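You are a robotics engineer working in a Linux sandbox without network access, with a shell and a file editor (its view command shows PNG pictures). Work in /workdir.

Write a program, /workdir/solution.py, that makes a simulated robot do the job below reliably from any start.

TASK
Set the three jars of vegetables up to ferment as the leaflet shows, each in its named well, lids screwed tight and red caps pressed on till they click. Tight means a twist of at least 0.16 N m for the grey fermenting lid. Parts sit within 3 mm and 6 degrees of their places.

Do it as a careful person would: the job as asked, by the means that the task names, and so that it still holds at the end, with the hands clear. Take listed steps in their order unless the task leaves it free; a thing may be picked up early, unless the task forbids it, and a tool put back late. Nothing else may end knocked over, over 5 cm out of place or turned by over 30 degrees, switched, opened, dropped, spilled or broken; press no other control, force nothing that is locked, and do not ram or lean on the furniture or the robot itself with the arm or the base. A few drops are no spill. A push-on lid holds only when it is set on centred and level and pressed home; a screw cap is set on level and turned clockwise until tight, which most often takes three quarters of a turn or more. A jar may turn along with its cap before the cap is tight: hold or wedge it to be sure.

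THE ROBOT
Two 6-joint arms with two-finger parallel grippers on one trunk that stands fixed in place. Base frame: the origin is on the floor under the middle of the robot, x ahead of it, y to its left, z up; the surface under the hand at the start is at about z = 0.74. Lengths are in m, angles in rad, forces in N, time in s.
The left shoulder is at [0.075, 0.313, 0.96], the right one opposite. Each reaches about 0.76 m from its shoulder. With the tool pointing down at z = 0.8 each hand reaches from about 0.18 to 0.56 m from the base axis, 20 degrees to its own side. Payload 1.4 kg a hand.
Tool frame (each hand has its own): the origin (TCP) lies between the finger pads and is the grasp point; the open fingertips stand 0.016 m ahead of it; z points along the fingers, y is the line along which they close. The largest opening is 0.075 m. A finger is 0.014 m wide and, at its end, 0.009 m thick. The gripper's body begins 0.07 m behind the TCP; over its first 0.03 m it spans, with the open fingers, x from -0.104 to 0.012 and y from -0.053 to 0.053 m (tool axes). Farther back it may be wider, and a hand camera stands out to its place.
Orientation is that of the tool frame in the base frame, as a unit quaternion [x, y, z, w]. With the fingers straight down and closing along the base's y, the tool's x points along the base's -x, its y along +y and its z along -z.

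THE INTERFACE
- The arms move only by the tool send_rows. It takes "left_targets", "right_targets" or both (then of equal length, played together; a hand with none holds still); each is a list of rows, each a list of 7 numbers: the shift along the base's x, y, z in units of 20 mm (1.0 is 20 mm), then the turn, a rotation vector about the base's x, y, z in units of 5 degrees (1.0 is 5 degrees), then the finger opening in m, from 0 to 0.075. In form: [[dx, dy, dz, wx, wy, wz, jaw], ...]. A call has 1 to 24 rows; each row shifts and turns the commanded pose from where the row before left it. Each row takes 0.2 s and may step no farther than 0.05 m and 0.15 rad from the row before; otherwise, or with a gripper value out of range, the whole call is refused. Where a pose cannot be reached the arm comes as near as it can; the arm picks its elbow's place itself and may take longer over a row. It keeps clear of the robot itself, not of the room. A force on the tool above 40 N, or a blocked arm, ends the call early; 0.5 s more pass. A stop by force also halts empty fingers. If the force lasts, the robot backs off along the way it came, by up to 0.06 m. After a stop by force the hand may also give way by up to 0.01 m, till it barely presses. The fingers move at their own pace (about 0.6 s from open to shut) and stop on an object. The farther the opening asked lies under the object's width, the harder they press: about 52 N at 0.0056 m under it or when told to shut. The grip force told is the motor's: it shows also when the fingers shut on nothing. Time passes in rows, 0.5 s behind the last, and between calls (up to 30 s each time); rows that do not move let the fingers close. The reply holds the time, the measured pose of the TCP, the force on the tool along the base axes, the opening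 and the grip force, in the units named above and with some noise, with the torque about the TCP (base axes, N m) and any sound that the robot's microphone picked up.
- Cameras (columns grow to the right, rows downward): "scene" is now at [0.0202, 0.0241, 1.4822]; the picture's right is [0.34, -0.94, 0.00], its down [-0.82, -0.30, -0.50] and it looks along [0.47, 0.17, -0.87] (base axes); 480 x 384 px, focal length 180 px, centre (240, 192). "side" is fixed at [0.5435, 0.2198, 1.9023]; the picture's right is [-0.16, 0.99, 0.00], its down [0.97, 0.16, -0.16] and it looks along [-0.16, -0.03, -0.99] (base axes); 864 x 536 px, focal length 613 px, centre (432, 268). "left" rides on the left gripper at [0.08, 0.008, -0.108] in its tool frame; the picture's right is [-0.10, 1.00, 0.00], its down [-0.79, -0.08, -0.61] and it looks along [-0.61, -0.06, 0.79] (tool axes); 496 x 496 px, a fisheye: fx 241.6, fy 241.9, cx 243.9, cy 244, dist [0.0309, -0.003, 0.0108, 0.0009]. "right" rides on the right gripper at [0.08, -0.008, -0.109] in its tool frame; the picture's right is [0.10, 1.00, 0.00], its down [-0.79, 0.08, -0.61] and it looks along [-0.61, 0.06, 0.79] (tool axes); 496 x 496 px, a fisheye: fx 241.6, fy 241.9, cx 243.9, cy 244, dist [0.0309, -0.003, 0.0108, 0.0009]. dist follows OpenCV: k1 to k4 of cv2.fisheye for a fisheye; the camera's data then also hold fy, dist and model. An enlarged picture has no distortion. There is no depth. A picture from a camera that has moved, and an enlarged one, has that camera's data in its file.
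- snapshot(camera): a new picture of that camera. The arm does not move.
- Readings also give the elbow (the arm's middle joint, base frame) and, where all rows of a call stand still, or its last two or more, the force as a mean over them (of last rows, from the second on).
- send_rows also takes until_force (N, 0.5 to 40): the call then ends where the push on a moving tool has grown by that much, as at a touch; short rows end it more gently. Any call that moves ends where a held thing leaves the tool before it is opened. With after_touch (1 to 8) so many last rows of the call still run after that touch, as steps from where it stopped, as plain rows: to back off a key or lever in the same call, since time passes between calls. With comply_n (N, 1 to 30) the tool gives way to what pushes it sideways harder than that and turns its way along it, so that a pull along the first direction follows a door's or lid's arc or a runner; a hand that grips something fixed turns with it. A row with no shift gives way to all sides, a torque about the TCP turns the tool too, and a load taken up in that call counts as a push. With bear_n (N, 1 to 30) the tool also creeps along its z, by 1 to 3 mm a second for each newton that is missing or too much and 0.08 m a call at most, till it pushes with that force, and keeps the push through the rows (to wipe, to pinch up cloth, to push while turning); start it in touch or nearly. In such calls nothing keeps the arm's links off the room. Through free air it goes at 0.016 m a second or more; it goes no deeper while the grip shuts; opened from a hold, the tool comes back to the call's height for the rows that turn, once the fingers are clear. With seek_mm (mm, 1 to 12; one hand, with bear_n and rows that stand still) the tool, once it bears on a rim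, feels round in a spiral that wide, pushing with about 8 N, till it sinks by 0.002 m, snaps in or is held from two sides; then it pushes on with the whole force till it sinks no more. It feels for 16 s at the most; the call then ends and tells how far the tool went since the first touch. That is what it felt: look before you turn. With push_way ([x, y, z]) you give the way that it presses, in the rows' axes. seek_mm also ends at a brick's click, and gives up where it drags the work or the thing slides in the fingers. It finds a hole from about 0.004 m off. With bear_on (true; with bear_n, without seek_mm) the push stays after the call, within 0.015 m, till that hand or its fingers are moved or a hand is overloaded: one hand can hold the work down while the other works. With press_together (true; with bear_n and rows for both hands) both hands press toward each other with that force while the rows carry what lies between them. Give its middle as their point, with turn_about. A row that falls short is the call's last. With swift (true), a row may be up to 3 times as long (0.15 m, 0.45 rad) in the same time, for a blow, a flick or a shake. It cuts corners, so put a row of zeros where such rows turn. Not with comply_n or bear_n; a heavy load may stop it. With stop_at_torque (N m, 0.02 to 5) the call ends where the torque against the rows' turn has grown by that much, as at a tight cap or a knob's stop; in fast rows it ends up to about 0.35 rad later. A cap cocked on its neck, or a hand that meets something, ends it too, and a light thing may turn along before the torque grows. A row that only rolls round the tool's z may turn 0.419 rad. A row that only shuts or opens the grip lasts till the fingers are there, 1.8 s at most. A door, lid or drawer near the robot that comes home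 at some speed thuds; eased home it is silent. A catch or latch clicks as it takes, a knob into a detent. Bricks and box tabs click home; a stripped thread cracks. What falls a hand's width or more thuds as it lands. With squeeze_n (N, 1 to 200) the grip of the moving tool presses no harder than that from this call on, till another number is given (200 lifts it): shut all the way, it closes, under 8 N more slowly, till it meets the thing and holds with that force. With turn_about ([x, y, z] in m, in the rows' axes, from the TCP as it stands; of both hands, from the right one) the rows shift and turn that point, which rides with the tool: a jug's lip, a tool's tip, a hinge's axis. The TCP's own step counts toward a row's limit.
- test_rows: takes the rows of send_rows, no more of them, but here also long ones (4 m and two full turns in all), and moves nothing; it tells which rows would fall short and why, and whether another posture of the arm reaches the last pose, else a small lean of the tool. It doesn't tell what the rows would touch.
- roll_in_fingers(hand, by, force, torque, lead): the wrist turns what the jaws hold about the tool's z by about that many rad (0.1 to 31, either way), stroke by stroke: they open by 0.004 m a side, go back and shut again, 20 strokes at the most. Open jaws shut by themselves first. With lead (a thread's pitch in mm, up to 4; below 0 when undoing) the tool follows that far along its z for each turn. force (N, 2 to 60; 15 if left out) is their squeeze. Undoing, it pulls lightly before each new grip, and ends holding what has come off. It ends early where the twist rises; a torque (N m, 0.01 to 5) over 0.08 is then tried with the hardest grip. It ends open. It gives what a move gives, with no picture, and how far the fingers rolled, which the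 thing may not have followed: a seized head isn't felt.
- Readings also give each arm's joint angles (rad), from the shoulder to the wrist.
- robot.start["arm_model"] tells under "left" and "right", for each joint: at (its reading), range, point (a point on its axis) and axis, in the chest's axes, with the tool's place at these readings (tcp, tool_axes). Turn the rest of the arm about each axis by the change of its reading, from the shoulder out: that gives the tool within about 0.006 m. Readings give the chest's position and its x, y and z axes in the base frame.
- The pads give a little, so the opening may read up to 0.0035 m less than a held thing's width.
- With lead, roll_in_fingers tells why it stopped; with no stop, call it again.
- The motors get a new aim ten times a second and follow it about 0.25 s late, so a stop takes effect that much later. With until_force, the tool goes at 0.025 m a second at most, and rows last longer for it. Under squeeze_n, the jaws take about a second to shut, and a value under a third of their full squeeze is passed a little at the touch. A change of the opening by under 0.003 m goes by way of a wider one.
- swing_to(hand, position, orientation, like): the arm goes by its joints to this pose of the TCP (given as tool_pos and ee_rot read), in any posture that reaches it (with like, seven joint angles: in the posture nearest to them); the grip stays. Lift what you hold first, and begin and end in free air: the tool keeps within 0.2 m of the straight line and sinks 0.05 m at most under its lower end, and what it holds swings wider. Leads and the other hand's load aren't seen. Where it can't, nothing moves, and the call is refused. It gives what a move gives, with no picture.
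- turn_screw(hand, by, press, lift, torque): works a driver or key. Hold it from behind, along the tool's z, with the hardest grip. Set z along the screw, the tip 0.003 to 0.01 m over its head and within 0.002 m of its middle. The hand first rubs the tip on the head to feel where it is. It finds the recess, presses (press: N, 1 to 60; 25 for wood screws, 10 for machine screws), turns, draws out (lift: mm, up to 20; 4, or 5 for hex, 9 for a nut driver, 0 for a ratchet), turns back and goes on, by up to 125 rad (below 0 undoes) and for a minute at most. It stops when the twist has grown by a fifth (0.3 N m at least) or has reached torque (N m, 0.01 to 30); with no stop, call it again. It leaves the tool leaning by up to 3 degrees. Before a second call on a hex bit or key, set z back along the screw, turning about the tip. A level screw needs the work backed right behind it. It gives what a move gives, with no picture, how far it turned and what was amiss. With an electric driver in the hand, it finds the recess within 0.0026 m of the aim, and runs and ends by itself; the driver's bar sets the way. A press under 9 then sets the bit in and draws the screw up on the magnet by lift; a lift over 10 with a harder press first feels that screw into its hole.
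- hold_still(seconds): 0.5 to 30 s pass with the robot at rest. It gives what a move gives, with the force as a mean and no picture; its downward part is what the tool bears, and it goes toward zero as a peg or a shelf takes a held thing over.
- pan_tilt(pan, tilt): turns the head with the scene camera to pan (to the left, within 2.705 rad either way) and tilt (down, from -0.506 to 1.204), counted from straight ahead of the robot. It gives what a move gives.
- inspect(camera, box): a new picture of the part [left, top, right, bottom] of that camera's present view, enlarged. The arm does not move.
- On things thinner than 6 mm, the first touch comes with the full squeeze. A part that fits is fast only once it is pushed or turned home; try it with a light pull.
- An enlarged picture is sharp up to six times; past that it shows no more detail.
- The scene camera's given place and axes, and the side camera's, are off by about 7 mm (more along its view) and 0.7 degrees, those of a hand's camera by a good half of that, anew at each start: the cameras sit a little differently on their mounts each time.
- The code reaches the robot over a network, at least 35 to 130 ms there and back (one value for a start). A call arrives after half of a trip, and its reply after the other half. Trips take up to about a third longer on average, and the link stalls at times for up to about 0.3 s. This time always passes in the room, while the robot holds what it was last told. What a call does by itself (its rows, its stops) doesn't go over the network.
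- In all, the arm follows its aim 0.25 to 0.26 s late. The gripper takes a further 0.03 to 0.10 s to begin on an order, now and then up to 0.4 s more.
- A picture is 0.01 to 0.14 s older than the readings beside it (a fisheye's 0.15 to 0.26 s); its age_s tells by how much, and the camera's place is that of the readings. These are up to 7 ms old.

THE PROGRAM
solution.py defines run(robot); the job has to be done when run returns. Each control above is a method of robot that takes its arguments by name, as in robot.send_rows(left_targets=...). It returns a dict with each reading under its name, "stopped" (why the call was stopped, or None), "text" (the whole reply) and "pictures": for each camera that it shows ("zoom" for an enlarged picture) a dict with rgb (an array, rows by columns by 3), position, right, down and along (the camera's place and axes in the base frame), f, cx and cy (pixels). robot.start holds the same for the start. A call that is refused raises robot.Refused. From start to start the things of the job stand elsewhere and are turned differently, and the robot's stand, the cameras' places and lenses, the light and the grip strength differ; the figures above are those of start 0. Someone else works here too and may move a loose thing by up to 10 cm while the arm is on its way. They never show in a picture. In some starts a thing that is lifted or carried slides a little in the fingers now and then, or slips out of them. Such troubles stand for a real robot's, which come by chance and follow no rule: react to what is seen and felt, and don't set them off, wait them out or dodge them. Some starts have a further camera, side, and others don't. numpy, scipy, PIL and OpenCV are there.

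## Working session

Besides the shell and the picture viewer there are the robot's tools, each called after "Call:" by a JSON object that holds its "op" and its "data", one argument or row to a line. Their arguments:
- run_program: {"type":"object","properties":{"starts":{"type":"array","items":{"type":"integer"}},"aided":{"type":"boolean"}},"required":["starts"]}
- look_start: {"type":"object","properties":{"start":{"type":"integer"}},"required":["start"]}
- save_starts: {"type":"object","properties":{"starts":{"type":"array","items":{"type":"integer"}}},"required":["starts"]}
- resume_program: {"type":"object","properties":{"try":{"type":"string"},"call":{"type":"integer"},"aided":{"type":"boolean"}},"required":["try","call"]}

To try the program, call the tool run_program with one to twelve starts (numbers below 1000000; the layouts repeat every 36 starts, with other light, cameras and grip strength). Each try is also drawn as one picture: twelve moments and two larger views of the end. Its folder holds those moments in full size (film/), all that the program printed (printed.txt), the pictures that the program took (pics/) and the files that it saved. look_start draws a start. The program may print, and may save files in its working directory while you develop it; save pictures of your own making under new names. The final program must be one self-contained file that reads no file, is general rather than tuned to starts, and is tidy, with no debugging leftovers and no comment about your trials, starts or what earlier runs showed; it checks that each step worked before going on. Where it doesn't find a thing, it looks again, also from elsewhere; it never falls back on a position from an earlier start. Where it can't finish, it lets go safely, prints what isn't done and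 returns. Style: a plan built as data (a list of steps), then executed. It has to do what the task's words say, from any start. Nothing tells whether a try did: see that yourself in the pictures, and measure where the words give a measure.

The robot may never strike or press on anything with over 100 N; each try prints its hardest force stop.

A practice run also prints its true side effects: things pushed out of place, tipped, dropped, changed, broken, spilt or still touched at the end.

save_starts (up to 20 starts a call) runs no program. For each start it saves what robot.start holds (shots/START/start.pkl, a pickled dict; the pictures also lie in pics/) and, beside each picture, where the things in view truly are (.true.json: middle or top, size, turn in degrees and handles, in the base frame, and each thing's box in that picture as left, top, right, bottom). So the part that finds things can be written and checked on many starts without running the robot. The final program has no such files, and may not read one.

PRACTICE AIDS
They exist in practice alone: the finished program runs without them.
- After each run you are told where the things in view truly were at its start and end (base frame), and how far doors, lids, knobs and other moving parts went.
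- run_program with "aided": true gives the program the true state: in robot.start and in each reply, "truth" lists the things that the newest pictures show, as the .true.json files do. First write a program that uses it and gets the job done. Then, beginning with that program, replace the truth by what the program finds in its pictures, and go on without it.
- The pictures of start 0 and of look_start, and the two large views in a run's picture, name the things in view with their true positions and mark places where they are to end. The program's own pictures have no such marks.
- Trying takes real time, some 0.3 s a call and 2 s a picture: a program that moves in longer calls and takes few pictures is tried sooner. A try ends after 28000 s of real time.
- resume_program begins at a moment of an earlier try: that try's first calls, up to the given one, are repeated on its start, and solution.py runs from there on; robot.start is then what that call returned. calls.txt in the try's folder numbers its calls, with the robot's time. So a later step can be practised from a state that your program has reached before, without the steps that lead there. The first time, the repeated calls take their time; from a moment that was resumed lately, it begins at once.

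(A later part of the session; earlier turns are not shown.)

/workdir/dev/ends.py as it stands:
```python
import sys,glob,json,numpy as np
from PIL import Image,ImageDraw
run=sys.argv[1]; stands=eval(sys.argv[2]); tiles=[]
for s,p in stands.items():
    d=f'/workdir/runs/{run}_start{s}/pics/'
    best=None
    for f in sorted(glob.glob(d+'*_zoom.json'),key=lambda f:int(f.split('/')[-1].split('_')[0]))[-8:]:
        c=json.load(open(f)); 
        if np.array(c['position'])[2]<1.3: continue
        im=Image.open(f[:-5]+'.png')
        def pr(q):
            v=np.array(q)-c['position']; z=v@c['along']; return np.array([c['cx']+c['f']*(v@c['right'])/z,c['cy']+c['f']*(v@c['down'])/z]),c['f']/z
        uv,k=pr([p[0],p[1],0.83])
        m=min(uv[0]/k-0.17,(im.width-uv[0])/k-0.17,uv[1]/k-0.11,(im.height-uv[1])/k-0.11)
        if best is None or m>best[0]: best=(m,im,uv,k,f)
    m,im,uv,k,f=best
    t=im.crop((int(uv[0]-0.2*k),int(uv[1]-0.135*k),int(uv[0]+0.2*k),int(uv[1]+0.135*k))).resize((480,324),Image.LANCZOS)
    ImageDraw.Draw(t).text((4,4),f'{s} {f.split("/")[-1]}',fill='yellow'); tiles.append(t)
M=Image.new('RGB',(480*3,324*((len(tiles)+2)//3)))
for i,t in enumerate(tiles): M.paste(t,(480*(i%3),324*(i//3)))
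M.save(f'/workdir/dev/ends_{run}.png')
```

View /workdir/dev/ends_057.png

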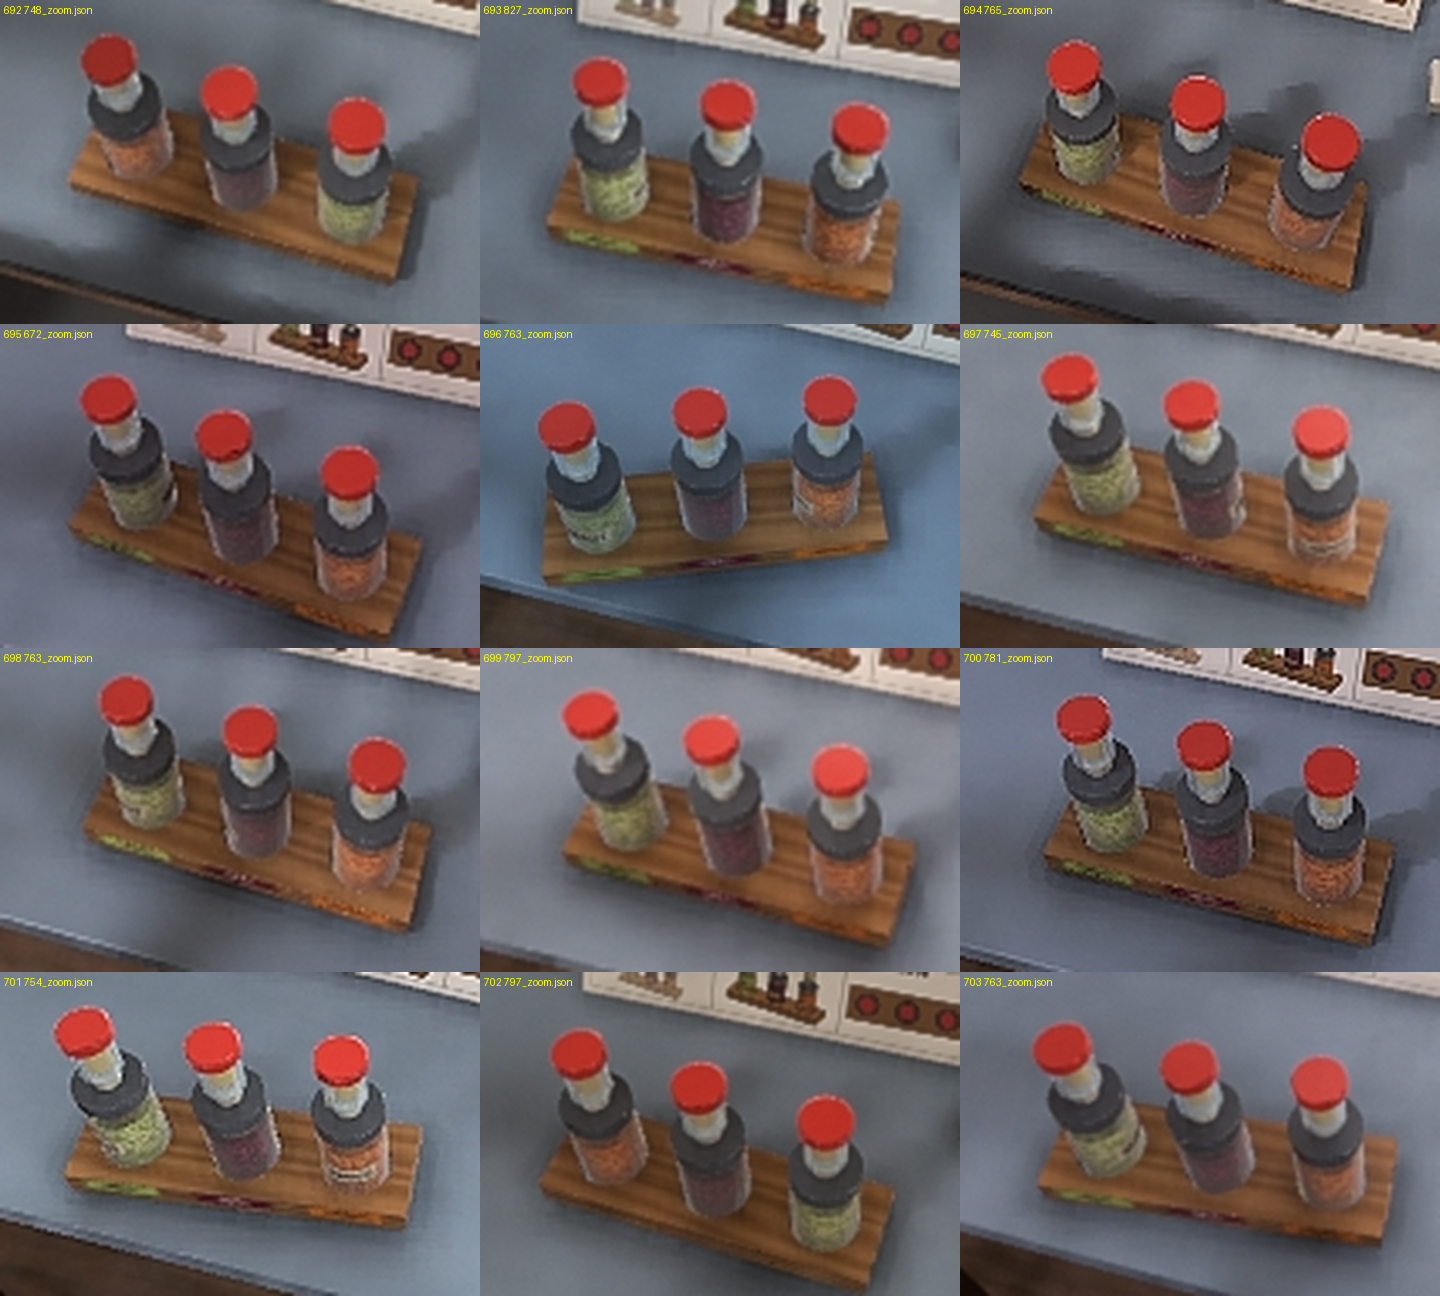

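View /workdir/runs/057_start702/film.png

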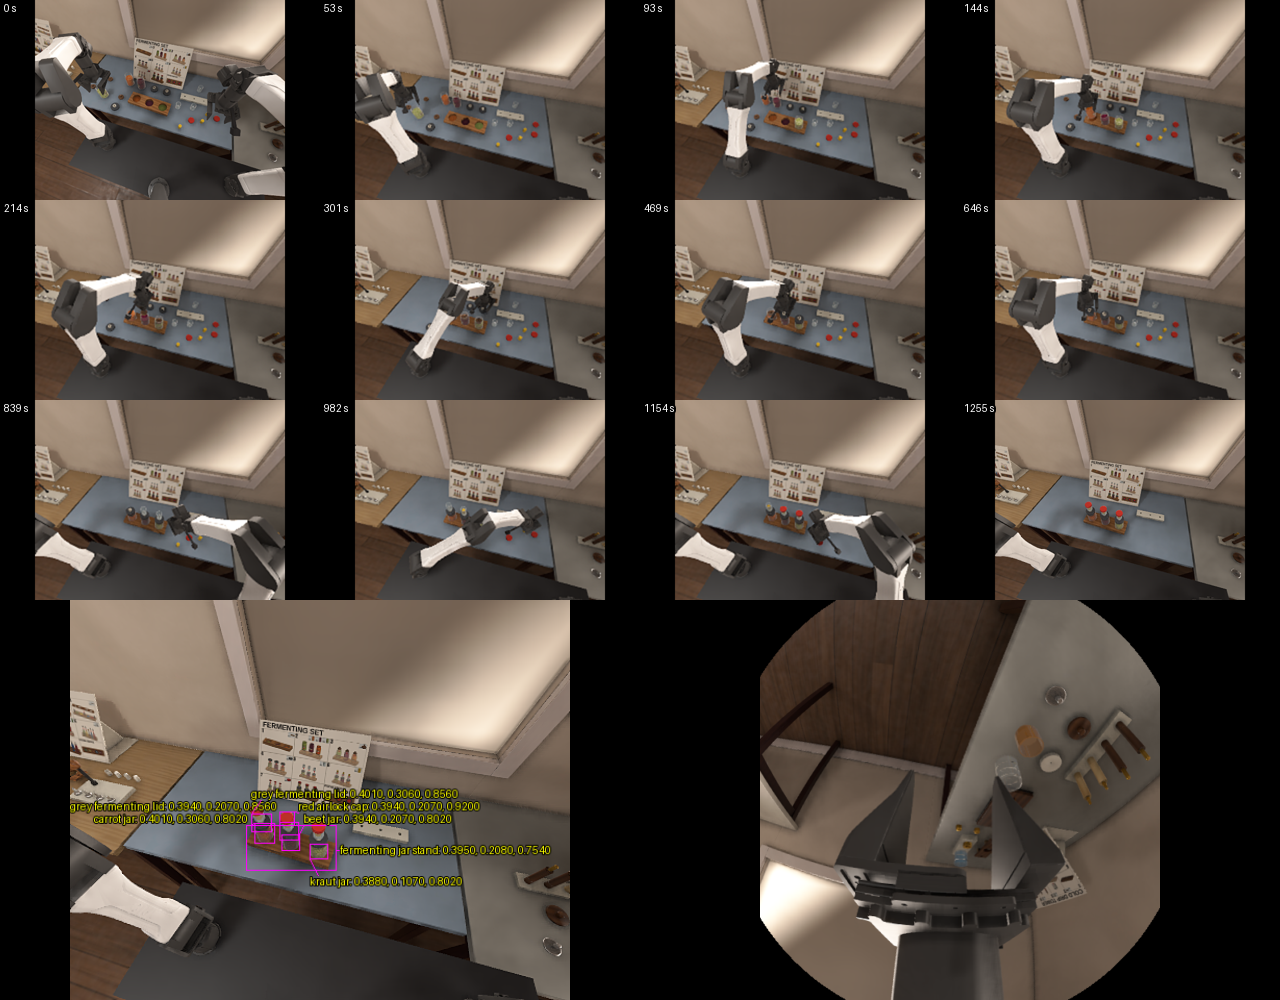

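Call:
{"op": "run_program", "data": {
  "starts": [668,669,670,671,672,673,674,675,676,677,678,679]
}}

```text
start 668: the program ran to its end; ended at 1046 s after 614 calls; force stops 0; side effects: none; picture: runs/058_start668/film.png
truly, at the start (base frame, m): fermenting jar stand middle [0.39, 0.278, 0.754], turned -91.0 degrees; kraut jar middle [0.448, 0.72, 0.792], turned 97.0 degrees; stoneware weight middle [0.286, 0.509, 0.755], turned -5.0 degrees; clear airlock middle [0.612, -0.026, 0.774], turned -35.0 degrees; yellow airlock float middle [0.281, -0.186, 0.755], turned -18.0 degrees; beet jar middle [0.434, 0.599, 0.792], turned -14.0 degrees; stoneware weight middle [0.496, 0.495, 0.755], turned 164.0 degrees; clear airlock middle [0.344, -0.198, 0.774], turned -123.0 degrees; yellow airlock float middle [0.274, -0.13, 0.755], turned 102.0 degrees; carrot jar middle [0.365, 0.497, 0.792], turned -53.0 degrees; stoneware weight middle [0.326, 0.64, 0.755], turned -21.0 degrees; clear airlock middle [0.461, -0.152, 0.774], turned 169.0 degrees; yellow airlock float middle [0.271, 0.23, 0.755], turned -28.0 degrees; grey fermenting lid middle [0.514, 0.341, 0.754], turned -24.0 degrees; red airlock cap middle [0.513, 0.257, 0.746], turned 33.0 degrees; grey fermenting lid middle [0.492, 0.15, 0.754], turned 3.0 degrees
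truly, at the end (base frame, m): fermenting jar stand middle [0.389, 0.278, 0.754], turned -91.0 degrees; kraut jar middle [0.392, 0.377, 0.802], turned -29.0 degrees; stoneware weight middle [0.388, 0.178, 0.837], turned -129.0 degrees; clear airlock middle [0.387, 0.178, 0.889], turned -20.0 degrees; yellow airlock float middle [0.389, 0.279, 0.895], turned 43.0 degrees; beet jar middle [0.39, 0.279, 0.802], turned -162.0 degrees; stoneware weight middle [0.389, 0.28, 0.837], turned 31.0 degrees; clear airlock middle [0.392, 0.377, 0.889], turned -50.0 degrees; yellow airlock float middle [0.392, 0.377, 0.895], turned 178.0 degrees; carrot jar middle [0.387, 0.178, 0.802], turned -160.0 degrees; stoneware weight middle [0.392, 0.378, 0.837], turned -160.0 degrees; clear airlock middle [0.389, 0.279, 0.889], turned -147.0 degrees; yellow airlock float middle [0.388, 0.177, 0.895], turned 22.0 degrees; grey fermenting lid middle [0.387, 0.178, 0.856], turned -158.0 degrees; red airlock cap middle [0.387, 0.178, 0.92], turned -35.0 degrees; grey fermenting lid middle [0.39, 0.279, 0.856], turned -126.0 degrees
All three jars are set up.

start 669: the program ran to its end; ended at 1111 s after 668 calls; force stops 0; side effects: none; picture: runs/058_start669/film.png
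truly, at the start (base frame, m): fermenting jar stand middle [0.442, 0.263, 0.754], turned -90.0 degrees; kraut jar middle [0.455, 0.489, 0.792], turned 110.0 degrees; stoneware weight middle [0.365, 0.467, 0.755], turned 14.0 degrees; clear airlock middle [0.507, -0.095, 0.774], turned 134.0 degrees; yellow airlock float middle [0.345, 0.262, 0.755], turned -44.0 degrees; beet jar middle [0.493, 0.609, 0.792], turned -41.0 degrees; stoneware weight middle [0.417, 0.765, 0.755], turned 171.0 degrees; clear airlock middle [0.524, 0.071, 0.774], turned 14.0 degrees; yellow airlock float middle [0.567, 0.291, 0.755], turned 25.0 degrees; carrot jar middle [0.725, 0.607, 0.792], turned -159.0 degrees; stoneware weight middle [0.577, 0.429, 0.755], turned -85.0 degrees; clear airlock middle [0.498, -0.257, 0.774], turned 82.0 degrees; yellow airlock float middle [0.399, -0.046, 0.755], turned 137.0 degrees; grey fermenting lid middle [0.391, 0.592, 0.754], turned -142.0 degrees; red airlock cap middle [0.346, 0.053, 0.746], turned -162.0 degrees; grey fermenting lid middle [0.444, 0.036, 0.754], turned -10.0 degrees
truly, at the end (base frame, m): fermenting jar stand middle [0.442, 0.263, 0.754], turned -90.0 degrees; kraut jar middle [0.443, 0.363, 0.802], turned 47.0 degrees; stoneware weight middle [0.443, 0.364, 0.837], turned -61.0 degrees; clear airlock middle [0.44, 0.262, 0.889], turned 176.0 degrees; yellow airlock float middle [0.44, 0.162, 0.895], turned -55.0 degrees; beet jar middle [0.44, 0.262, 0.802], turned 100.0 degrees; stoneware weight middle [0.442, 0.164, 0.837], turned 50.0 degrees; clear airlock middle [0.443, 0.363, 0.889], turned 50.0 degrees; yellow airlock float middle [0.442, 0.262, 0.895], turned 34.0 degrees; carrot jar middle [0.441, 0.162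, 0.802], turned 99.0 degrees; stoneware weight middle [0.439, 0.262, 0.837], turned 99.0 degrees; clear airlock middle [0.441, 0.162, 0.889], turned 135.0 degrees; yellow airlock float middle [0.444, 0.363, 0.895], turned -168.0 degrees; grey fermenting lid middle [0.443, 0.363, 0.856], turned 129.0 degrees; red airlock cap middle [0.44, 0.262, 0.92], turned -127.0 degrees; grey fermenting lid middle [0.44, 0.262, 0.856], turned 162.0 degrees
jar for the kraut: the jar is not where it was
All three jars are set up.

start 670: the program ran to its end; ended at 1517 s after 843 calls; force stops 0; side effects: none; picture: runs/058_start670/film.png
truly, at the start (base frame, m): fermenting jar stand middle [0.369, 0.174, 0.754], turned 85.0 degrees; kraut jar middle [0.472, 0.453, 0.792], turned 85.0 degrees; stoneware weight middle [0.393, 0.596, 0.755], turned 25.0 degrees; clear airlock middle [0.659, -0.134, 0.757], turned -83.0 degrees; yellow airlock float middle [0.513, -0.3, 0.755], turned -106.0 degrees; beet jar middle [0.523, 0.35, 0.792], turned -93.0 degrees; stoneware weight middle [0.362, 0.444, 0.755], turned -108.0 degrees; clear airlock middle [0.372, -0.364, 0.774], turned 21.0 degrees; yellow airlock float middle [0.724, -0.216, 0.755], turned -76.0 degrees; carrot jar middle [0.519, 0.574, 0.792], turned -20.0 degrees; stoneware weight middle [0.574, 0.47, 0.755], turned 154.0 degrees; clear airlock middle [0.765, -0.154, 0.757], turned -123.0 degrees; yellow airlock float middle [0.583, 0.036, 0.755], turned -172.0 degrees; grey fermenting lid middle [0.523, 0.239, 0.754], turned 2.0 degrees; red airlock cap middle [0.436, -0.171, 0.746], turned -79.0 degrees; grey fermenting lid middle [0.495, 0.143, 0.754], turned -60.0 degrees
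truly, at the end (base frame, m): fermenting jar stand middle [0.368, 0.174, 0.754], turned 85.0 degrees; kraut jar middle [0.358, 0.075, 0.802], turned -170.0 degrees; stoneware weight middle [0.368, 0.175, 0.837], turned -86.0 degrees; clear airlock middle [0.377, 0.273, 0.889], turned -72.0 degrees; yellow airlock float middle [0.358, 0.074, 0.895], turned -54.0 degrees; beet jar middle [0.368, 0.174, 0.802], turned -170.0 degrees; stoneware weight middle [0.359, 0.073, 0.837], turned -10.0 degrees; clear airlock middle [0.358, 0.074, 0.889], turned 85.0 degrees; yellow airlock float middle [0.377, 0.272, 0.895], turned -3.0 degrees; carrot jar middle [0.377, 0.273, 0.802], turned -154.0 degrees; stoneware weight middle [0.378, 0.272, 0.837], turned 33.0 degrees; clear airlock middle [0.369, 0.174, 0.889], turned -68.0 degrees; yellow airlock float middle [0.37, 0.174, 0.895], turned -167.0 degrees; grey fermenting lid middle [0.368, 0.174, 0.856], turned -81.0 degrees; red airlock cap middle [0.358, 0.074, 0.92], turned -47.0 degrees; grey fermenting lid middle [0.377, 0.273, 0.856], turned -119.0 degrees
All three jars are set up.

start 671: the program ran to its end; ended at 1022 s after 619 calls; force stops 0; side effects: none; picture: runs/058_start671/film.png
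truly, at the start (base frame, m): fermenting jar stand middle [0.331, 0.284, 0.754], turned -85.0 degrees; kraut jar middle [0.372, 0.722, 0.792], turned 113.0 degrees; stoneware weight middle [0.337, 0.525, 0.755], turned 137.0 degrees; clear airlock middle [0.449, 0.052, 0.774], turned 96.0 degrees; yellow airlock float middle [0.484, -0.261, 0.755], turned -28.0 degrees; beet jar middle [0.538, 0.481, 0.792], turned 8.0 degrees; stoneware weight middle [0.536, 0.597, 0.755], turned -112.0 degrees; clear airlock middle [0.365, 0.091, 0.774], turned 84.0 degrees; yellow airlock float middle [0.64, 0.011, 0.755], turned 113.0 degrees; carrot jar middle [0.452, 0.603, 0.792], turned 112.0 degrees; stoneware weight middle [0.328, 0.63, 0.755], turned -90.0 degrees; clear airlock middle [0.419, -0.186, 0.774], turned -11.0 degrees; yellow airlock float middle [0.468, -0.037, 0.755], turned -16.0 degrees; grey fermenting lid middle [0.445, 0.507, 0.754], turned 83.0 degrees; red airlock cap middle [0.407, -0.014, 0.746], turned -92.0 degrees; grey fermenting lid middle [0.483, 0.293, 0.754], turned 127.0 degrees
truly, at the end (base frame, m): fermenting jar stand middle [0.33, 0.284, 0.754], turned -85.0 degrees; kraut jar middle [0.321, 0.383, 0.802], turned 50.0 degrees; stoneware weight middle [0.32, 0.383, 0.837], turned 89.0 degrees; clear airlock middle [0.331, 0.282, 0.889], turned 126.0 degrees; yellow airlock float middle [0.331, 0.283, 0.895], turned 48.0 degrees; beet jar middle [0.331, 0.283, 0.802], turned -94.0 degrees; stoneware weight middle [0.34, 0.185, 0.837], turned 13.0 degrees; clear airlock middle [0.32, 0.382, 0.889], turned 137.0 degrees; yellow airlock float middle [0.341, 0.185, 0.895], turned 138.0 degrees; carrot jar middle [0.34, 0.185, 0.802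], turned -127.0 degrees; clear airlock middle [0.339, 0.185, 0.889], turned 21.0 degrees; yellow airlock float middle [0.322, 0.383, 0.895], turned 42.0 degrees; grey fermenting lid middle [0.331, 0.283, 0.856], turned -26.0 degrees; red airlock cap middle [0.331, 0.282, 0.92], turned -53.0 degrees; grey fermenting lid middle [0.34, 0.185, 0.856], turned -58.0 degrees; red airlock cap middle [0.32, 0.382, 0.92], turned 39.0 degrees
All three jars are set up.

start 672: the program ran to its end; ended at 1182 s after 705 calls; force stops 0; side effects: none; picture: runs/058_start672/film.png
truly, at the start (base frame, m): fermenting jar stand middle [0.415, 0.081, 0.754], turned -99.0 degrees; kraut jar middle [0.441, 0.462, 0.792], turned -90.0 degrees; stoneware weight middle [0.52, 0.363, 0.755], turned -108.0 degrees; clear airlock middle [0.696, -0.158, 0.774], turned 143.0 degrees; yellow airlock float middle [0.483, -0.271, 0.755], turned -103.0 degrees; beet jar middle [0.428, 0.33, 0.792], turned 18.0 degrees; stoneware weight middle [0.336, 0.377, 0.755], turned 76.0 degrees; clear airlock middle [0.509, -0.154, 0.774], turned 130.0 degrees; yellow airlock float middle [0.643, -0.152, 0.755], turned 26.0 degrees; carrot jar middle [0.647, 0.446, 0.792], turned -26.0 degrees; stoneware weight middle [0.417, 0.544, 0.755], turned -29.0 degrees; clear airlock middle [0.56, -0.383, 0.774], turned -5.0 degrees; yellow airlock float middle [0.671, -0.251, 0.755], turned 44.0 degrees; grey fermenting lid middle [0.572, 0.271, 0.754], turned 21.0 degrees; red airlock cap middle [0.441, -0.334, 0.746], turned -152.0 degrees; grey fermenting lid middle [0.574, 0.172, 0.754], turned 78.0 degrees
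truly, at the end (base frame, m): fermenting jar stand middle [0.415, 0.082, 0.754], turned -99.0 degrees; kraut jar middle [0.43, 0.18, 0.802], turned -179.0 degrees; stoneware weight middle [0.413, 0.08, 0.837], turned 141.0 degrees; clear airlock middle [0.399, -0.018, 0.889], turned 171.0 degrees; yellow airlock float middle [0.43, 0.179, 0.895], turned -22.0 degrees; beet jar middle [0.413, 0.08, 0.802], turned -89.0 degrees; stoneware weight middle [0.429, 0.181, 0.837], turned -6.0 degrees; clear airlock middle [0.43, 0.18, 0.889], turned 171.0 degrees; yellow airlock float middle [0.414, 0.08, 0.895], turned 60.0 degrees; carrot jar middle [0.399, -0.018, 0.802], turned 164.0 degrees; stoneware weight middle [0.398, -0.018, 0.837], turned 110.0 degrees; clear airlock middle [0.413, 0.08, 0.889], turned 52.0 degrees; yellow airlock float middle [0.399, -0.018, 0.895], turned 79.0 degrees; grey fermenting lid middle [0.43, 0.18, 0.856], turned -40.0 degrees; red airlock cap middle [0.399, -0.018, 0.92], turned -114.0 degrees; grey fermenting lid middle [0.413, 0.08, 0.856], turned 4.0 degrees
float for the kraut: one cap is not where it was
All three jars are set up.

start 673: the program ran to its end; ended at 1190 s after 711 calls; force stops 0; side effects: none; picture: runs/058_start673/film.png
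truly, at the start (base frame, m): fermenting jar stand middle [0.343, 0.307, 0.754], turned -92.0 degrees; kraut jar middle [0.483, 0.794, 0.792], turned 114.0 degrees; stoneware weight middle [0.358, 0.51, 0.755], turned -157.0 degrees; clear airlock middle [0.467, 0.042, 0.774], turned 70.0 degrees; yellow airlock float middle [0.679, 0.04, 0.755], turned 140.0 degrees; beet jar middle [0.341, 0.703, 0.792], turned 166.0 degrees; stoneware weight middle [0.573, 0.732, 0.755], turned 132.0 degrees; clear airlock middle [0.669, -0.02, 0.774], turned -85.0 degrees; yellow airlock float middle [0.295, -0.114, 0.755], turned -7.0 degrees; carrot jar middle [0.571, 0.62, 0.792], turned -89.0 degrees; stoneware weight middle [0.373, 0.58, 0.755], turned 104.0 degrees; clear airlock middle [0.351, -0.056, 0.774], turned -79.0 degrees; yellow airlock float middle [0.42, -0.152, 0.755], turned 98.0 degrees; grey fermenting lid middle [0.467, 0.44, 0.754], turned -179.0 degrees; red airlock cap middle [0.325, 0.07, 0.746], turned -2.0 degrees; grey fermenting lid middle [0.533, 0.349, 0.754], turned -93.0 degrees
truly, at the end (base frame, m): fermenting jar stand middle [0.343, 0.307, 0.754], turned -92.0 degrees; kraut jar middle [0.348, 0.406, 0.802], turned 13.0 degrees; stoneware weight middle [0.348, 0.406, 0.837], turned 110.0 degrees; clear airlock middle [0.342, 0.306, 0.889], turned 103.0 degrees; yellow airlock float middle [0.342, 0.207, 0.895], turned -101.0 degrees; beet jar middle [0.342, 0.306, 0.802], turned 62.0 degrees; stoneware weight middle [0.34, 0.207, 0.837], turned 26.0 degrees; clear airlock middle [0.341, 0.207, 0.889], turned -66.0 degrees; yellow airlock float middle [0.347, 0.406, 0.895], turned 73.0 degrees; carrot jar middle [0.341, 0.206,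 0.802], turned -132.0 degrees; clear airlock middle [0.348, 0.406, 0.889], turned -9.0 degrees; yellow airlock float middle [0.343, 0.306, 0.895], turned 149.0 degrees; grey fermenting lid middle [0.341, 0.206, 0.856], turned 62.0 degrees; red airlock cap middle [0.348, 0.406, 0.92], turned 60.0 degrees; grey fermenting lid middle [0.348, 0.406, 0.856], turned -156.0 degrees; red airlock cap middle [0.341, 0.207, 0.92], turned 29.0 degrees
cap for the carrot: the cap is not where it was
cap for the carrot: the cap has shifted
All three jars are set up.

start 674: the program ran to its end; ended at 1203 s after 716 calls; force stops 0; side effects: none; picture: runs/058_start674/film.png
truly, at the start (base frame, m): fermenting jar stand middle [0.42, 0.065, 0.754], turned -90.0 degrees; kraut jar middle [0.576, 0.351, 0.792], turned -15.0 degrees; stoneware weight middle [0.326, 0.037, 0.755], turned 77.0 degrees; clear airlock middle [0.652, -0.237, 0.774], turned 29.0 degrees; yellow airlock float middle [0.331, -0.019, 0.755], turned -30.0 degrees; beet jar middle [0.506, 0.463, 0.792], turned -62.0 degrees; stoneware weight middle [0.326, 0.132, 0.755], turned -65.0 degrees; clear airlock middle [0.395, -0.328, 0.774], turned 171.0 degrees; yellow airlock float middle [0.502, -0.426, 0.755], turned 136.0 degrees; carrot jar middle [0.351, 0.36, 0.792], turned -94.0 degrees; stoneware weight middle [0.369, 0.492, 0.755], turned 87.0 degrees; clear airlock middle [0.51, -0.331, 0.774], turned 31.0 degrees; yellow airlock float middle [0.365, -0.152, 0.755], turned 12.0 degrees; grey fermenting lid middle [0.432, 0.36, 0.754], turned 87.0 degrees; red airlock cap middle [0.359, -0.259, 0.746], turned -73.0 degrees; grey fermenting lid middle [0.536, 0.09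, 0.754], turned -102.0 degrees
truly, at the end (base frame, m): fermenting jar stand middle [0.42, 0.065, 0.754], turned -90.0 degrees; kraut jar middle [0.419, 0.164, 0.802], turned -120.0 degrees; stoneware weight middle [0.42, 0.064, 0.837], turned 59.0 degrees; clear airlock middle [0.421, -0.037, 0.889], turned 52.0 degrees; yellow airlock float middle [0.421, -0.035, 0.895], turned 22.0 degrees; beet jar middle [0.419, 0.065, 0.802], turned 168.0 degrees; stoneware weight middle [0.421, -0.038, 0.837], turned 45.0 degrees; clear airlock middle [0.419, 0.164, 0.889], turned -111.0 degrees; yellow airlock float middle [0.419, 0.064, 0.895], turned -162.0 degrees; carrot jar middle [0.421, -0.037, 0.802], turned 35.0 degrees; clear airlock middle [0.419, 0.064, 0.889], turned 82.0 degrees; yellow airlock float middle [0.419, 0.163, 0.895], turned 52.0 degrees; grey fermenting lid middle [0.419, 0.065, 0.856], turned -32.0 degrees; red airlock cap middle [0.419, 0.064, 0.92], turned -35.0 degrees; grey fermenting lid middle [0.421, -0.037, 0.856], turned 105.0 degrees; red airlock cap middle [0.421, -0.037, 0.92], turned -110.0 degrees
cap for the carrot: the right arm was stopped: stopped in row 5 (right hand): the held thing left the tool; the commanded pose is now the measured one
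All three jars are set up.

start 675: the program ran to its end; ended at 1062 s after 643 calls; force stops 0; side effects: none; picture: runs/058_start675/film.png
truly, at the start (base frame, m): fermenting jar stand middle [0.37, 0.115, 0.754], turned -90.0 degrees; kraut jar middle [0.32, 0.517, 0.792], turned 124.0 degrees; stoneware weight middle [0.467, 0.209, 0.755], turned -162.0 degrees; clear airlock middle [0.386, -0.19, 0.774], turned -79.0 degrees; yellow airlock float middle [0.269, 0.052, 0.755], turned -67.0 degrees; beet jar middle [0.39, 0.379, 0.792], turned 115.0 degrees; stoneware weight middle [0.435, 0.461, 0.755], turned -93.0 degrees; clear airlock middle [0.318, -0.15, 0.774], turned 178.0 degrees; yellow airlock float middle [0.678, -0.171, 0.755], turned -84.0 degrees; carrot jar middle [0.445, 0.577, 0.792], turned -167.0 degrees; stoneware weight middle [0.299, 0.328, 0.755], turned 104.0 degrees; clear airlock middle [0.353, -0.257, 0.774], turned -97.0 degrees; yellow airlock float middle [0.6, -0.155, 0.755], turned -42.0 degrees; grey fermenting lid middle [0.516, 0.342, 0.754], turned -9.0 degrees; red airlock cap middle [0.424, -0.338, 0.746], turned -126.0 degrees; grey fermenting lid middle [0.499, 0.126, 0.754], turned -108.0 degrees
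truly, at the end (base frame, m): fermenting jar stand middle [0.37, 0.115, 0.754], turned -90.0 degrees; kraut jar middle [0.369, 0.214, 0.802], turned -134.0 degrees; stoneware weight middle [0.37, 0.015, 0.837], turned 133.0 degrees; clear airlock middle [0.37, 0.014, 0.889], turned -52.0 degrees; yellow airlock float middle [0.371, 0.214, 0.895], turned -2.0 degrees; beet jar middle [0.369, 0.114, 0.802], turned -105.0 degrees; stoneware weight middle [0.368, 0.214, 0.837], turned 25.0 degrees; clear airlock middle [0.368, 0.214, 0.889], turned -137.0 degrees; yellow airlock float middle [0.37, 0.014, 0.895], turned -43.0 degrees; carrot jar middle [0.37, 0.014, 0.802], turned 64.0 degrees; stoneware weight middle [0.369, 0.113, 0.837], turned -124.0 degrees; clear airlock middle [0.369, 0.114, 0.889], turned -52.0 degrees; yellow airlock float middle [0.368, 0.113, 0.895], turned -33.0 degrees; grey fermenting lid middle [0.369, 0.214, 0.856], turned 128.0 degrees; red airlock cap middle [0.37, 0.014, 0.92], turned -64.0 degrees; grey fermenting lid middle [0.369, 0.114, 0.856], turned 67.0 degrees
cap for the carrot: the cap is not where it was
All three jars are set up.

start 676: the program ran to its end; ended at 1210 s after 728 calls; force stops 0; side effects: none; picture: runs/058_start676/film.png
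truly, at the start (base frame, m): fermenting jar stand middle [0.42, 0.215, 0.754], turned -90.0 degrees; kraut jar middle [0.46, 0.681, 0.792], turned -136.0 degrees; stoneware weight middle [0.469, 0.466, 0.755], turned -91.0 degrees; clear airlock middle [0.673, -0.174, 0.774], turned 0.0 degrees; yellow airlock float middle [0.364, -0.309, 0.755], turned -171.0 degrees; beet jar middle [0.554, 0.458, 0.792], turned 157.0 degrees; stoneware weight middle [0.33, 0.226, 0.755], turned 109.0 degrees; clear airlock middle [0.412, -0.216, 0.774], turned -91.0 degrees; yellow airlock float middle [0.398, -0.092, 0.755], turned -12.0 degrees; carrot jar middle [0.659, 0.514, 0.792], turned -109.0 degrees; stoneware weight middle [0.334, 0.299, 0.755], turned 100.0 degrees; clear airlock middle [0.512, 0.029, 0.774], turned 137.0 degrees; yellow airlock float middle [0.521, 0.099, 0.755], turned 142.0 degrees; grey fermenting lid middle [0.353, 0.543, 0.754], turned 178.0 degrees; red airlock cap middle [0.427, -0.153, 0.746], turned -10.0 degrees; grey fermenting lid middle [0.546, 0.193, 0.754], turned 32.0 degrees
truly, at the end (base frame, m): fermenting jar stand middle [0.42, 0.215, 0.754], turned -90.0 degrees; kraut jar middle [0.42, 0.315, 0.802], turned 164.0 degrees; stoneware weight middle [0.42, 0.315, 0.837], turned -129.0 degrees; clear airlock middle [0.419, 0.114, 0.889], turned 51.0 degrees; yellow airlock float middle [0.42, 0.113, 0.895], turned -119.0 degrees; beet jar middle [0.422, 0.213, 0.802], turned -80.0 degrees; stoneware weight middle [0.422, 0.212, 0.837], turned 18.0 degrees; clear airlock middle [0.422, 0.213, 0.889], turned -27.0 degrees; yellow airlock float middle [0.419, 0.314, 0.895], turned 34.0 degrees; carrot jar middle [0.42, 0.114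, 0.802], turned 90.0 degrees; stoneware weight middle [0.421, 0.114, 0.837], turned 42.0 degrees; clear airlock middle [0.42, 0.315, 0.889], turned 165.0 degrees; yellow airlock float middle [0.423, 0.214, 0.895], turned 110.0 degrees; grey fermenting lid middle [0.42, 0.315, 0.856], turned 122.0 degrees; red airlock cap middle [0.42, 0.315, 0.92], turned 38.0 degrees; grey fermenting lid middle [0.42, 0.114, 0.856], turned -102.0 degrees
All three jars are set up.

start 677: the program ran to its end; ended at 981 s after 579 calls; force stops 0; side effects: none; picture: runs/058_start677/film.png
truly, at the start (base frame, m): fermenting jar stand middle [0.292, 0.189, 0.754], turned -72.0 degrees; kraut jar middle [0.52, 0.601, 0.792], turned -128.0 degrees; stoneware weight middle [0.47, 0.338, 0.755], turned -99.0 degrees; clear airlock middle [0.52, -0.293, 0.774], turned 163.0 degrees; yellow airlock float middle [0.259, -0.024, 0.755], turned -169.0 degrees; beet jar middle [0.359, 0.456, 0.792], turned -101.0 degrees; stoneware weight middle [0.304, 0.534, 0.755], turned 156.0 degrees; clear airlock middle [0.597, -0.09, 0.774], turned -158.0 degrees; yellow airlock float middle [0.456, -0.026, 0.755], turned -125.0 degrees; carrot jar middle [0.613, 0.457, 0.792], turned 34.0 degrees; stoneware weight middle [0.268, 0.611, 0.755], turned -81.0 degrees; clear airlock middle [0.245, -0.247, 0.774], turned -173.0 degrees; yellow airlock float middle [0.374, -0.164, 0.755], turned 86.0 degrees; grey fermenting lid middle [0.455, 0.265, 0.754], turned -90.0 degrees; red airlock cap middle [0.283, -0.08, 0.746], turned 106.0 degrees; grey fermenting lid middle [0.474, 0.163, 0.754], turned -24.0 degrees
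truly, at the end (base frame, m): fermenting jar stand middle [0.292, 0.189, 0.754], turned -72.0 degrees; kraut jar middle [0.262, 0.285, 0.802], turned 138.0 degrees; stoneware weight middle [0.262, 0.285, 0.837], turned -129.0 degrees; clear airlock middle [0.291, 0.187, 0.889], turned -132.0 degrees; yellow airlock float middle [0.263, 0.284, 0.895], turned -110.0 degrees; beet jar middle [0.291, 0.187, 0.802], turned 131.0 degrees; clear airlock middle [0.323, 0.093, 0.889], turned -152.0 degrees; yellow airlock float middle [0.29, 0.189, 0.895], turned -112.0 degrees; carrot jar middle [0.323, 0.093, 0.802], turned -91.0 degrees; stoneware weight middle [0.324, 0.093, 0.837], turned 106.0 degrees; clear airlock middle [0.262, 0.285, 0.889], turned -46.0 degrees; yellow airlock float middle [0.325, 0.093, 0.895], turned 103.0 degrees; grey fermenting lid middle [0.323, 0.093, 0.856], turned 160.0 degrees; red airlock cap middle [0.262, 0.285, 0.92], turned 155.0 degrees; grey fermenting lid middle [0.291, 0.187, 0.856], turned -108.0 degrees; red airlock cap middle [0.323, 0.093, 0.92], turned 131.0 degrees
All three jars are set up.

start 678: the program ran to its end; ended at 1138 s after 667 calls; force stops 0; side effects: none; picture: runs/058_start678/film.png
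truly, at the start (base frame, m): fermenting jar stand middle [0.355, 0.167, 0.754], turned -88.0 degrees; kraut jar middle [0.323, 0.391, 0.792], turned -71.0 degrees; stoneware weight middle [0.63, 0.47, 0.755], turned -114.0 degrees; clear airlock middle [0.384, -0.105, 0.774], turned 92.0 degrees; yellow airlock float middle [0.398, -0.205, 0.755], turned -40.0 degrees; beet jar middle [0.426, 0.399, 0.792], turned -106.0 degrees; stoneware weight middle [0.326, 0.568, 0.755], turned 129.0 degrees; clear airlock middle [0.521, 0.174, 0.774], turned -15.0 degrees; yellow airlock float middle [0.597, -0.195, 0.755], turned 155.0 degrees; carrot jar middle [0.521, 0.466, 0.792], turned -94.0 degrees; stoneware weight middle [0.51, 0.563, 0.755], turned -107.0 degrees; clear airlock middle [0.509, -0.293, 0.774], turned 83.0 degrees; yellow airlock float middle [0.562, 0.01, 0.755], turned 42.0 degrees; grey fermenting lid middle [0.516, 0.364, 0.754], turned 86.0 degrees; red airlock cap middle [0.443, -0.325, 0.746], turned 21.0 degrees; grey fermenting lid middle [0.512, 0.266, 0.754], turned 8.0 degrees
truly, at the end (base frame, m): fermenting jar stand middle [0.354, 0.167, 0.754], turned -88.0 degrees; kraut jar middle [0.35, 0.265, 0.802], turned 62.0 degrees; stoneware weight middle [0.356, 0.067, 0.837], turned 166.0 degrees; clear airlock middle [0.355, 0.166, 0.889], turned 119.0 degrees; yellow airlock float middle [0.355, 0.166, 0.895], turned -9.0 degrees; beet jar middle [0.355, 0.165, 0.802], turned 153.0 degrees; stoneware weight middle [0.35, 0.265, 0.837], turned -124.0 degrees; clear airlock middle [0.35, 0.265, 0.889], turned -6.0 degrees; yellow airlock float middle [0.358, 0.068, 0.895], turned -165.0 degrees; carrot jar middle [0.356, 0.066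, 0.802], turned -177.0 degrees; stoneware weight middle [0.355, 0.167, 0.837], turned 137.0 degrees; clear airlock middle [0.356, 0.067, 0.889], turned 133.0 degrees; yellow airlock float middle [0.351, 0.266, 0.895], turned 64.0 degrees; grey fermenting lid middle [0.35, 0.265, 0.856], turned -131.0 degrees; red airlock cap middle [0.356, 0.067, 0.92], turned 76.0 degrees; grey fermenting lid middle [0.356, 0.066, 0.856], turned -96.0 degrees
jar for the kraut: one airlock is not where it was
All three jars are set up.

start 679: the program ran to its end; ended at 1139 s after 668 calls; force stops 0; side effects: none; picture: runs/058_start679/film.png
truly, at the start (base frame, m): fermenting jar stand middle [0.37, 0.115, 0.754], turned -90.0 degrees; kraut jar middle [0.534, 0.409, 0.792], turned -55.0 degrees; stoneware weight middle [0.336, 0.323, 0.755], turned 162.0 degrees; clear airlock middle [0.535, -0.024, 0.774], turned -61.0 degrees; yellow airlock float middle [0.279, -0.011, 0.755], turned 103.0 degrees; beet jar middle [0.436, 0.37, 0.792], turned 101.0 degrees; stoneware weight middle [0.34, 0.598, 0.755], turned 115.0 degrees; clear airlock middle [0.464, -0.178, 0.774], turned 126.0 degrees; yellow airlock float middle [0.351, -0.104, 0.755], turned 89.0 degrees; carrot jar middle [0.375, 0.46, 0.792], turned 107.0 degrees; stoneware weight middle [0.284, 0.199, 0.755], turned 64.0 degrees; clear airlock middle [0.338, -0.261, 0.774], turned 94.0 degrees; yellow airlock float middle [0.425, -0.089, 0.755], turned -135.0 degrees; grey fermenting lid middle [0.525, 0.127, 0.754], turned -38.0 degrees; red airlock cap middle [0.278, -0.2, 0.746], turned -12.0 degrees; grey fermenting lid middle [0.616, -0.186, 0.754], turned -21.0 degrees
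truly, at the end (base frame, m): fermenting jar stand middle [0.37, 0.115, 0.754], turned -90.0 degrees; kraut jar middle [0.371, 0.214, 0.802], turned 80.0 degrees; stoneware weight middle [0.372, 0.213, 0.837], turned -54.0 degrees; clear airlock middle [0.371, 0.214, 0.889], turned -42.0 degrees; yellow airlock float middle [0.372, 0.014, 0.895], turned 129.0 degrees; beet jar middle [0.371, 0.113, 0.802], turned -39.0 degrees; stoneware weight middle [0.37, 0.114, 0.837], turned -61.0 degrees; clear airlock middle [0.371, 0.014, 0.889], turned 155.0 degrees; yellow airlock float middle [0.371, 0.213, 0.895], turned 127.0 degrees; carrot jar middle [0.371, 0.014, 0.802], turned -109.0 degrees; stoneware weight middle [0.371, 0.015, 0.837], turned 5.0 degrees; clear airlock middle [0.372, 0.114, 0.889], turned 138.0 degrees; yellow airlock float middle [0.371, 0.115, 0.895], turned -135.0 degrees; grey fermenting lid middle [0.371, 0.214, 0.856], turned 128.0 degrees; red airlock cap middle [0.371, 0.214, 0.92], turned 39.0 degrees; grey fermenting lid middle [0.371, 0.014, 0.856], turned -164.0 degrees
jar for the kraut: one jar is not where it was
All three jars are set up.
```

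```bash
cd /workdir/dev && python ends.py 058 "{668:(.389,.278),669:(.442,.263),670:(.368,.174),671:(.33,.284),672:(.415,.082),673:(.343,.307),674:(.42,.065),675:(.37,.115),676:(.42,.215),677:(.292,.189),678:(.354,.167),679:(.37,.115)}"; ls -la ends_058.png; cmp code057.py ../solution.py && echo same
```

```text
-rw-r--r-- 1 agent agent 1671177 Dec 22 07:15 ends_058.png
same
```

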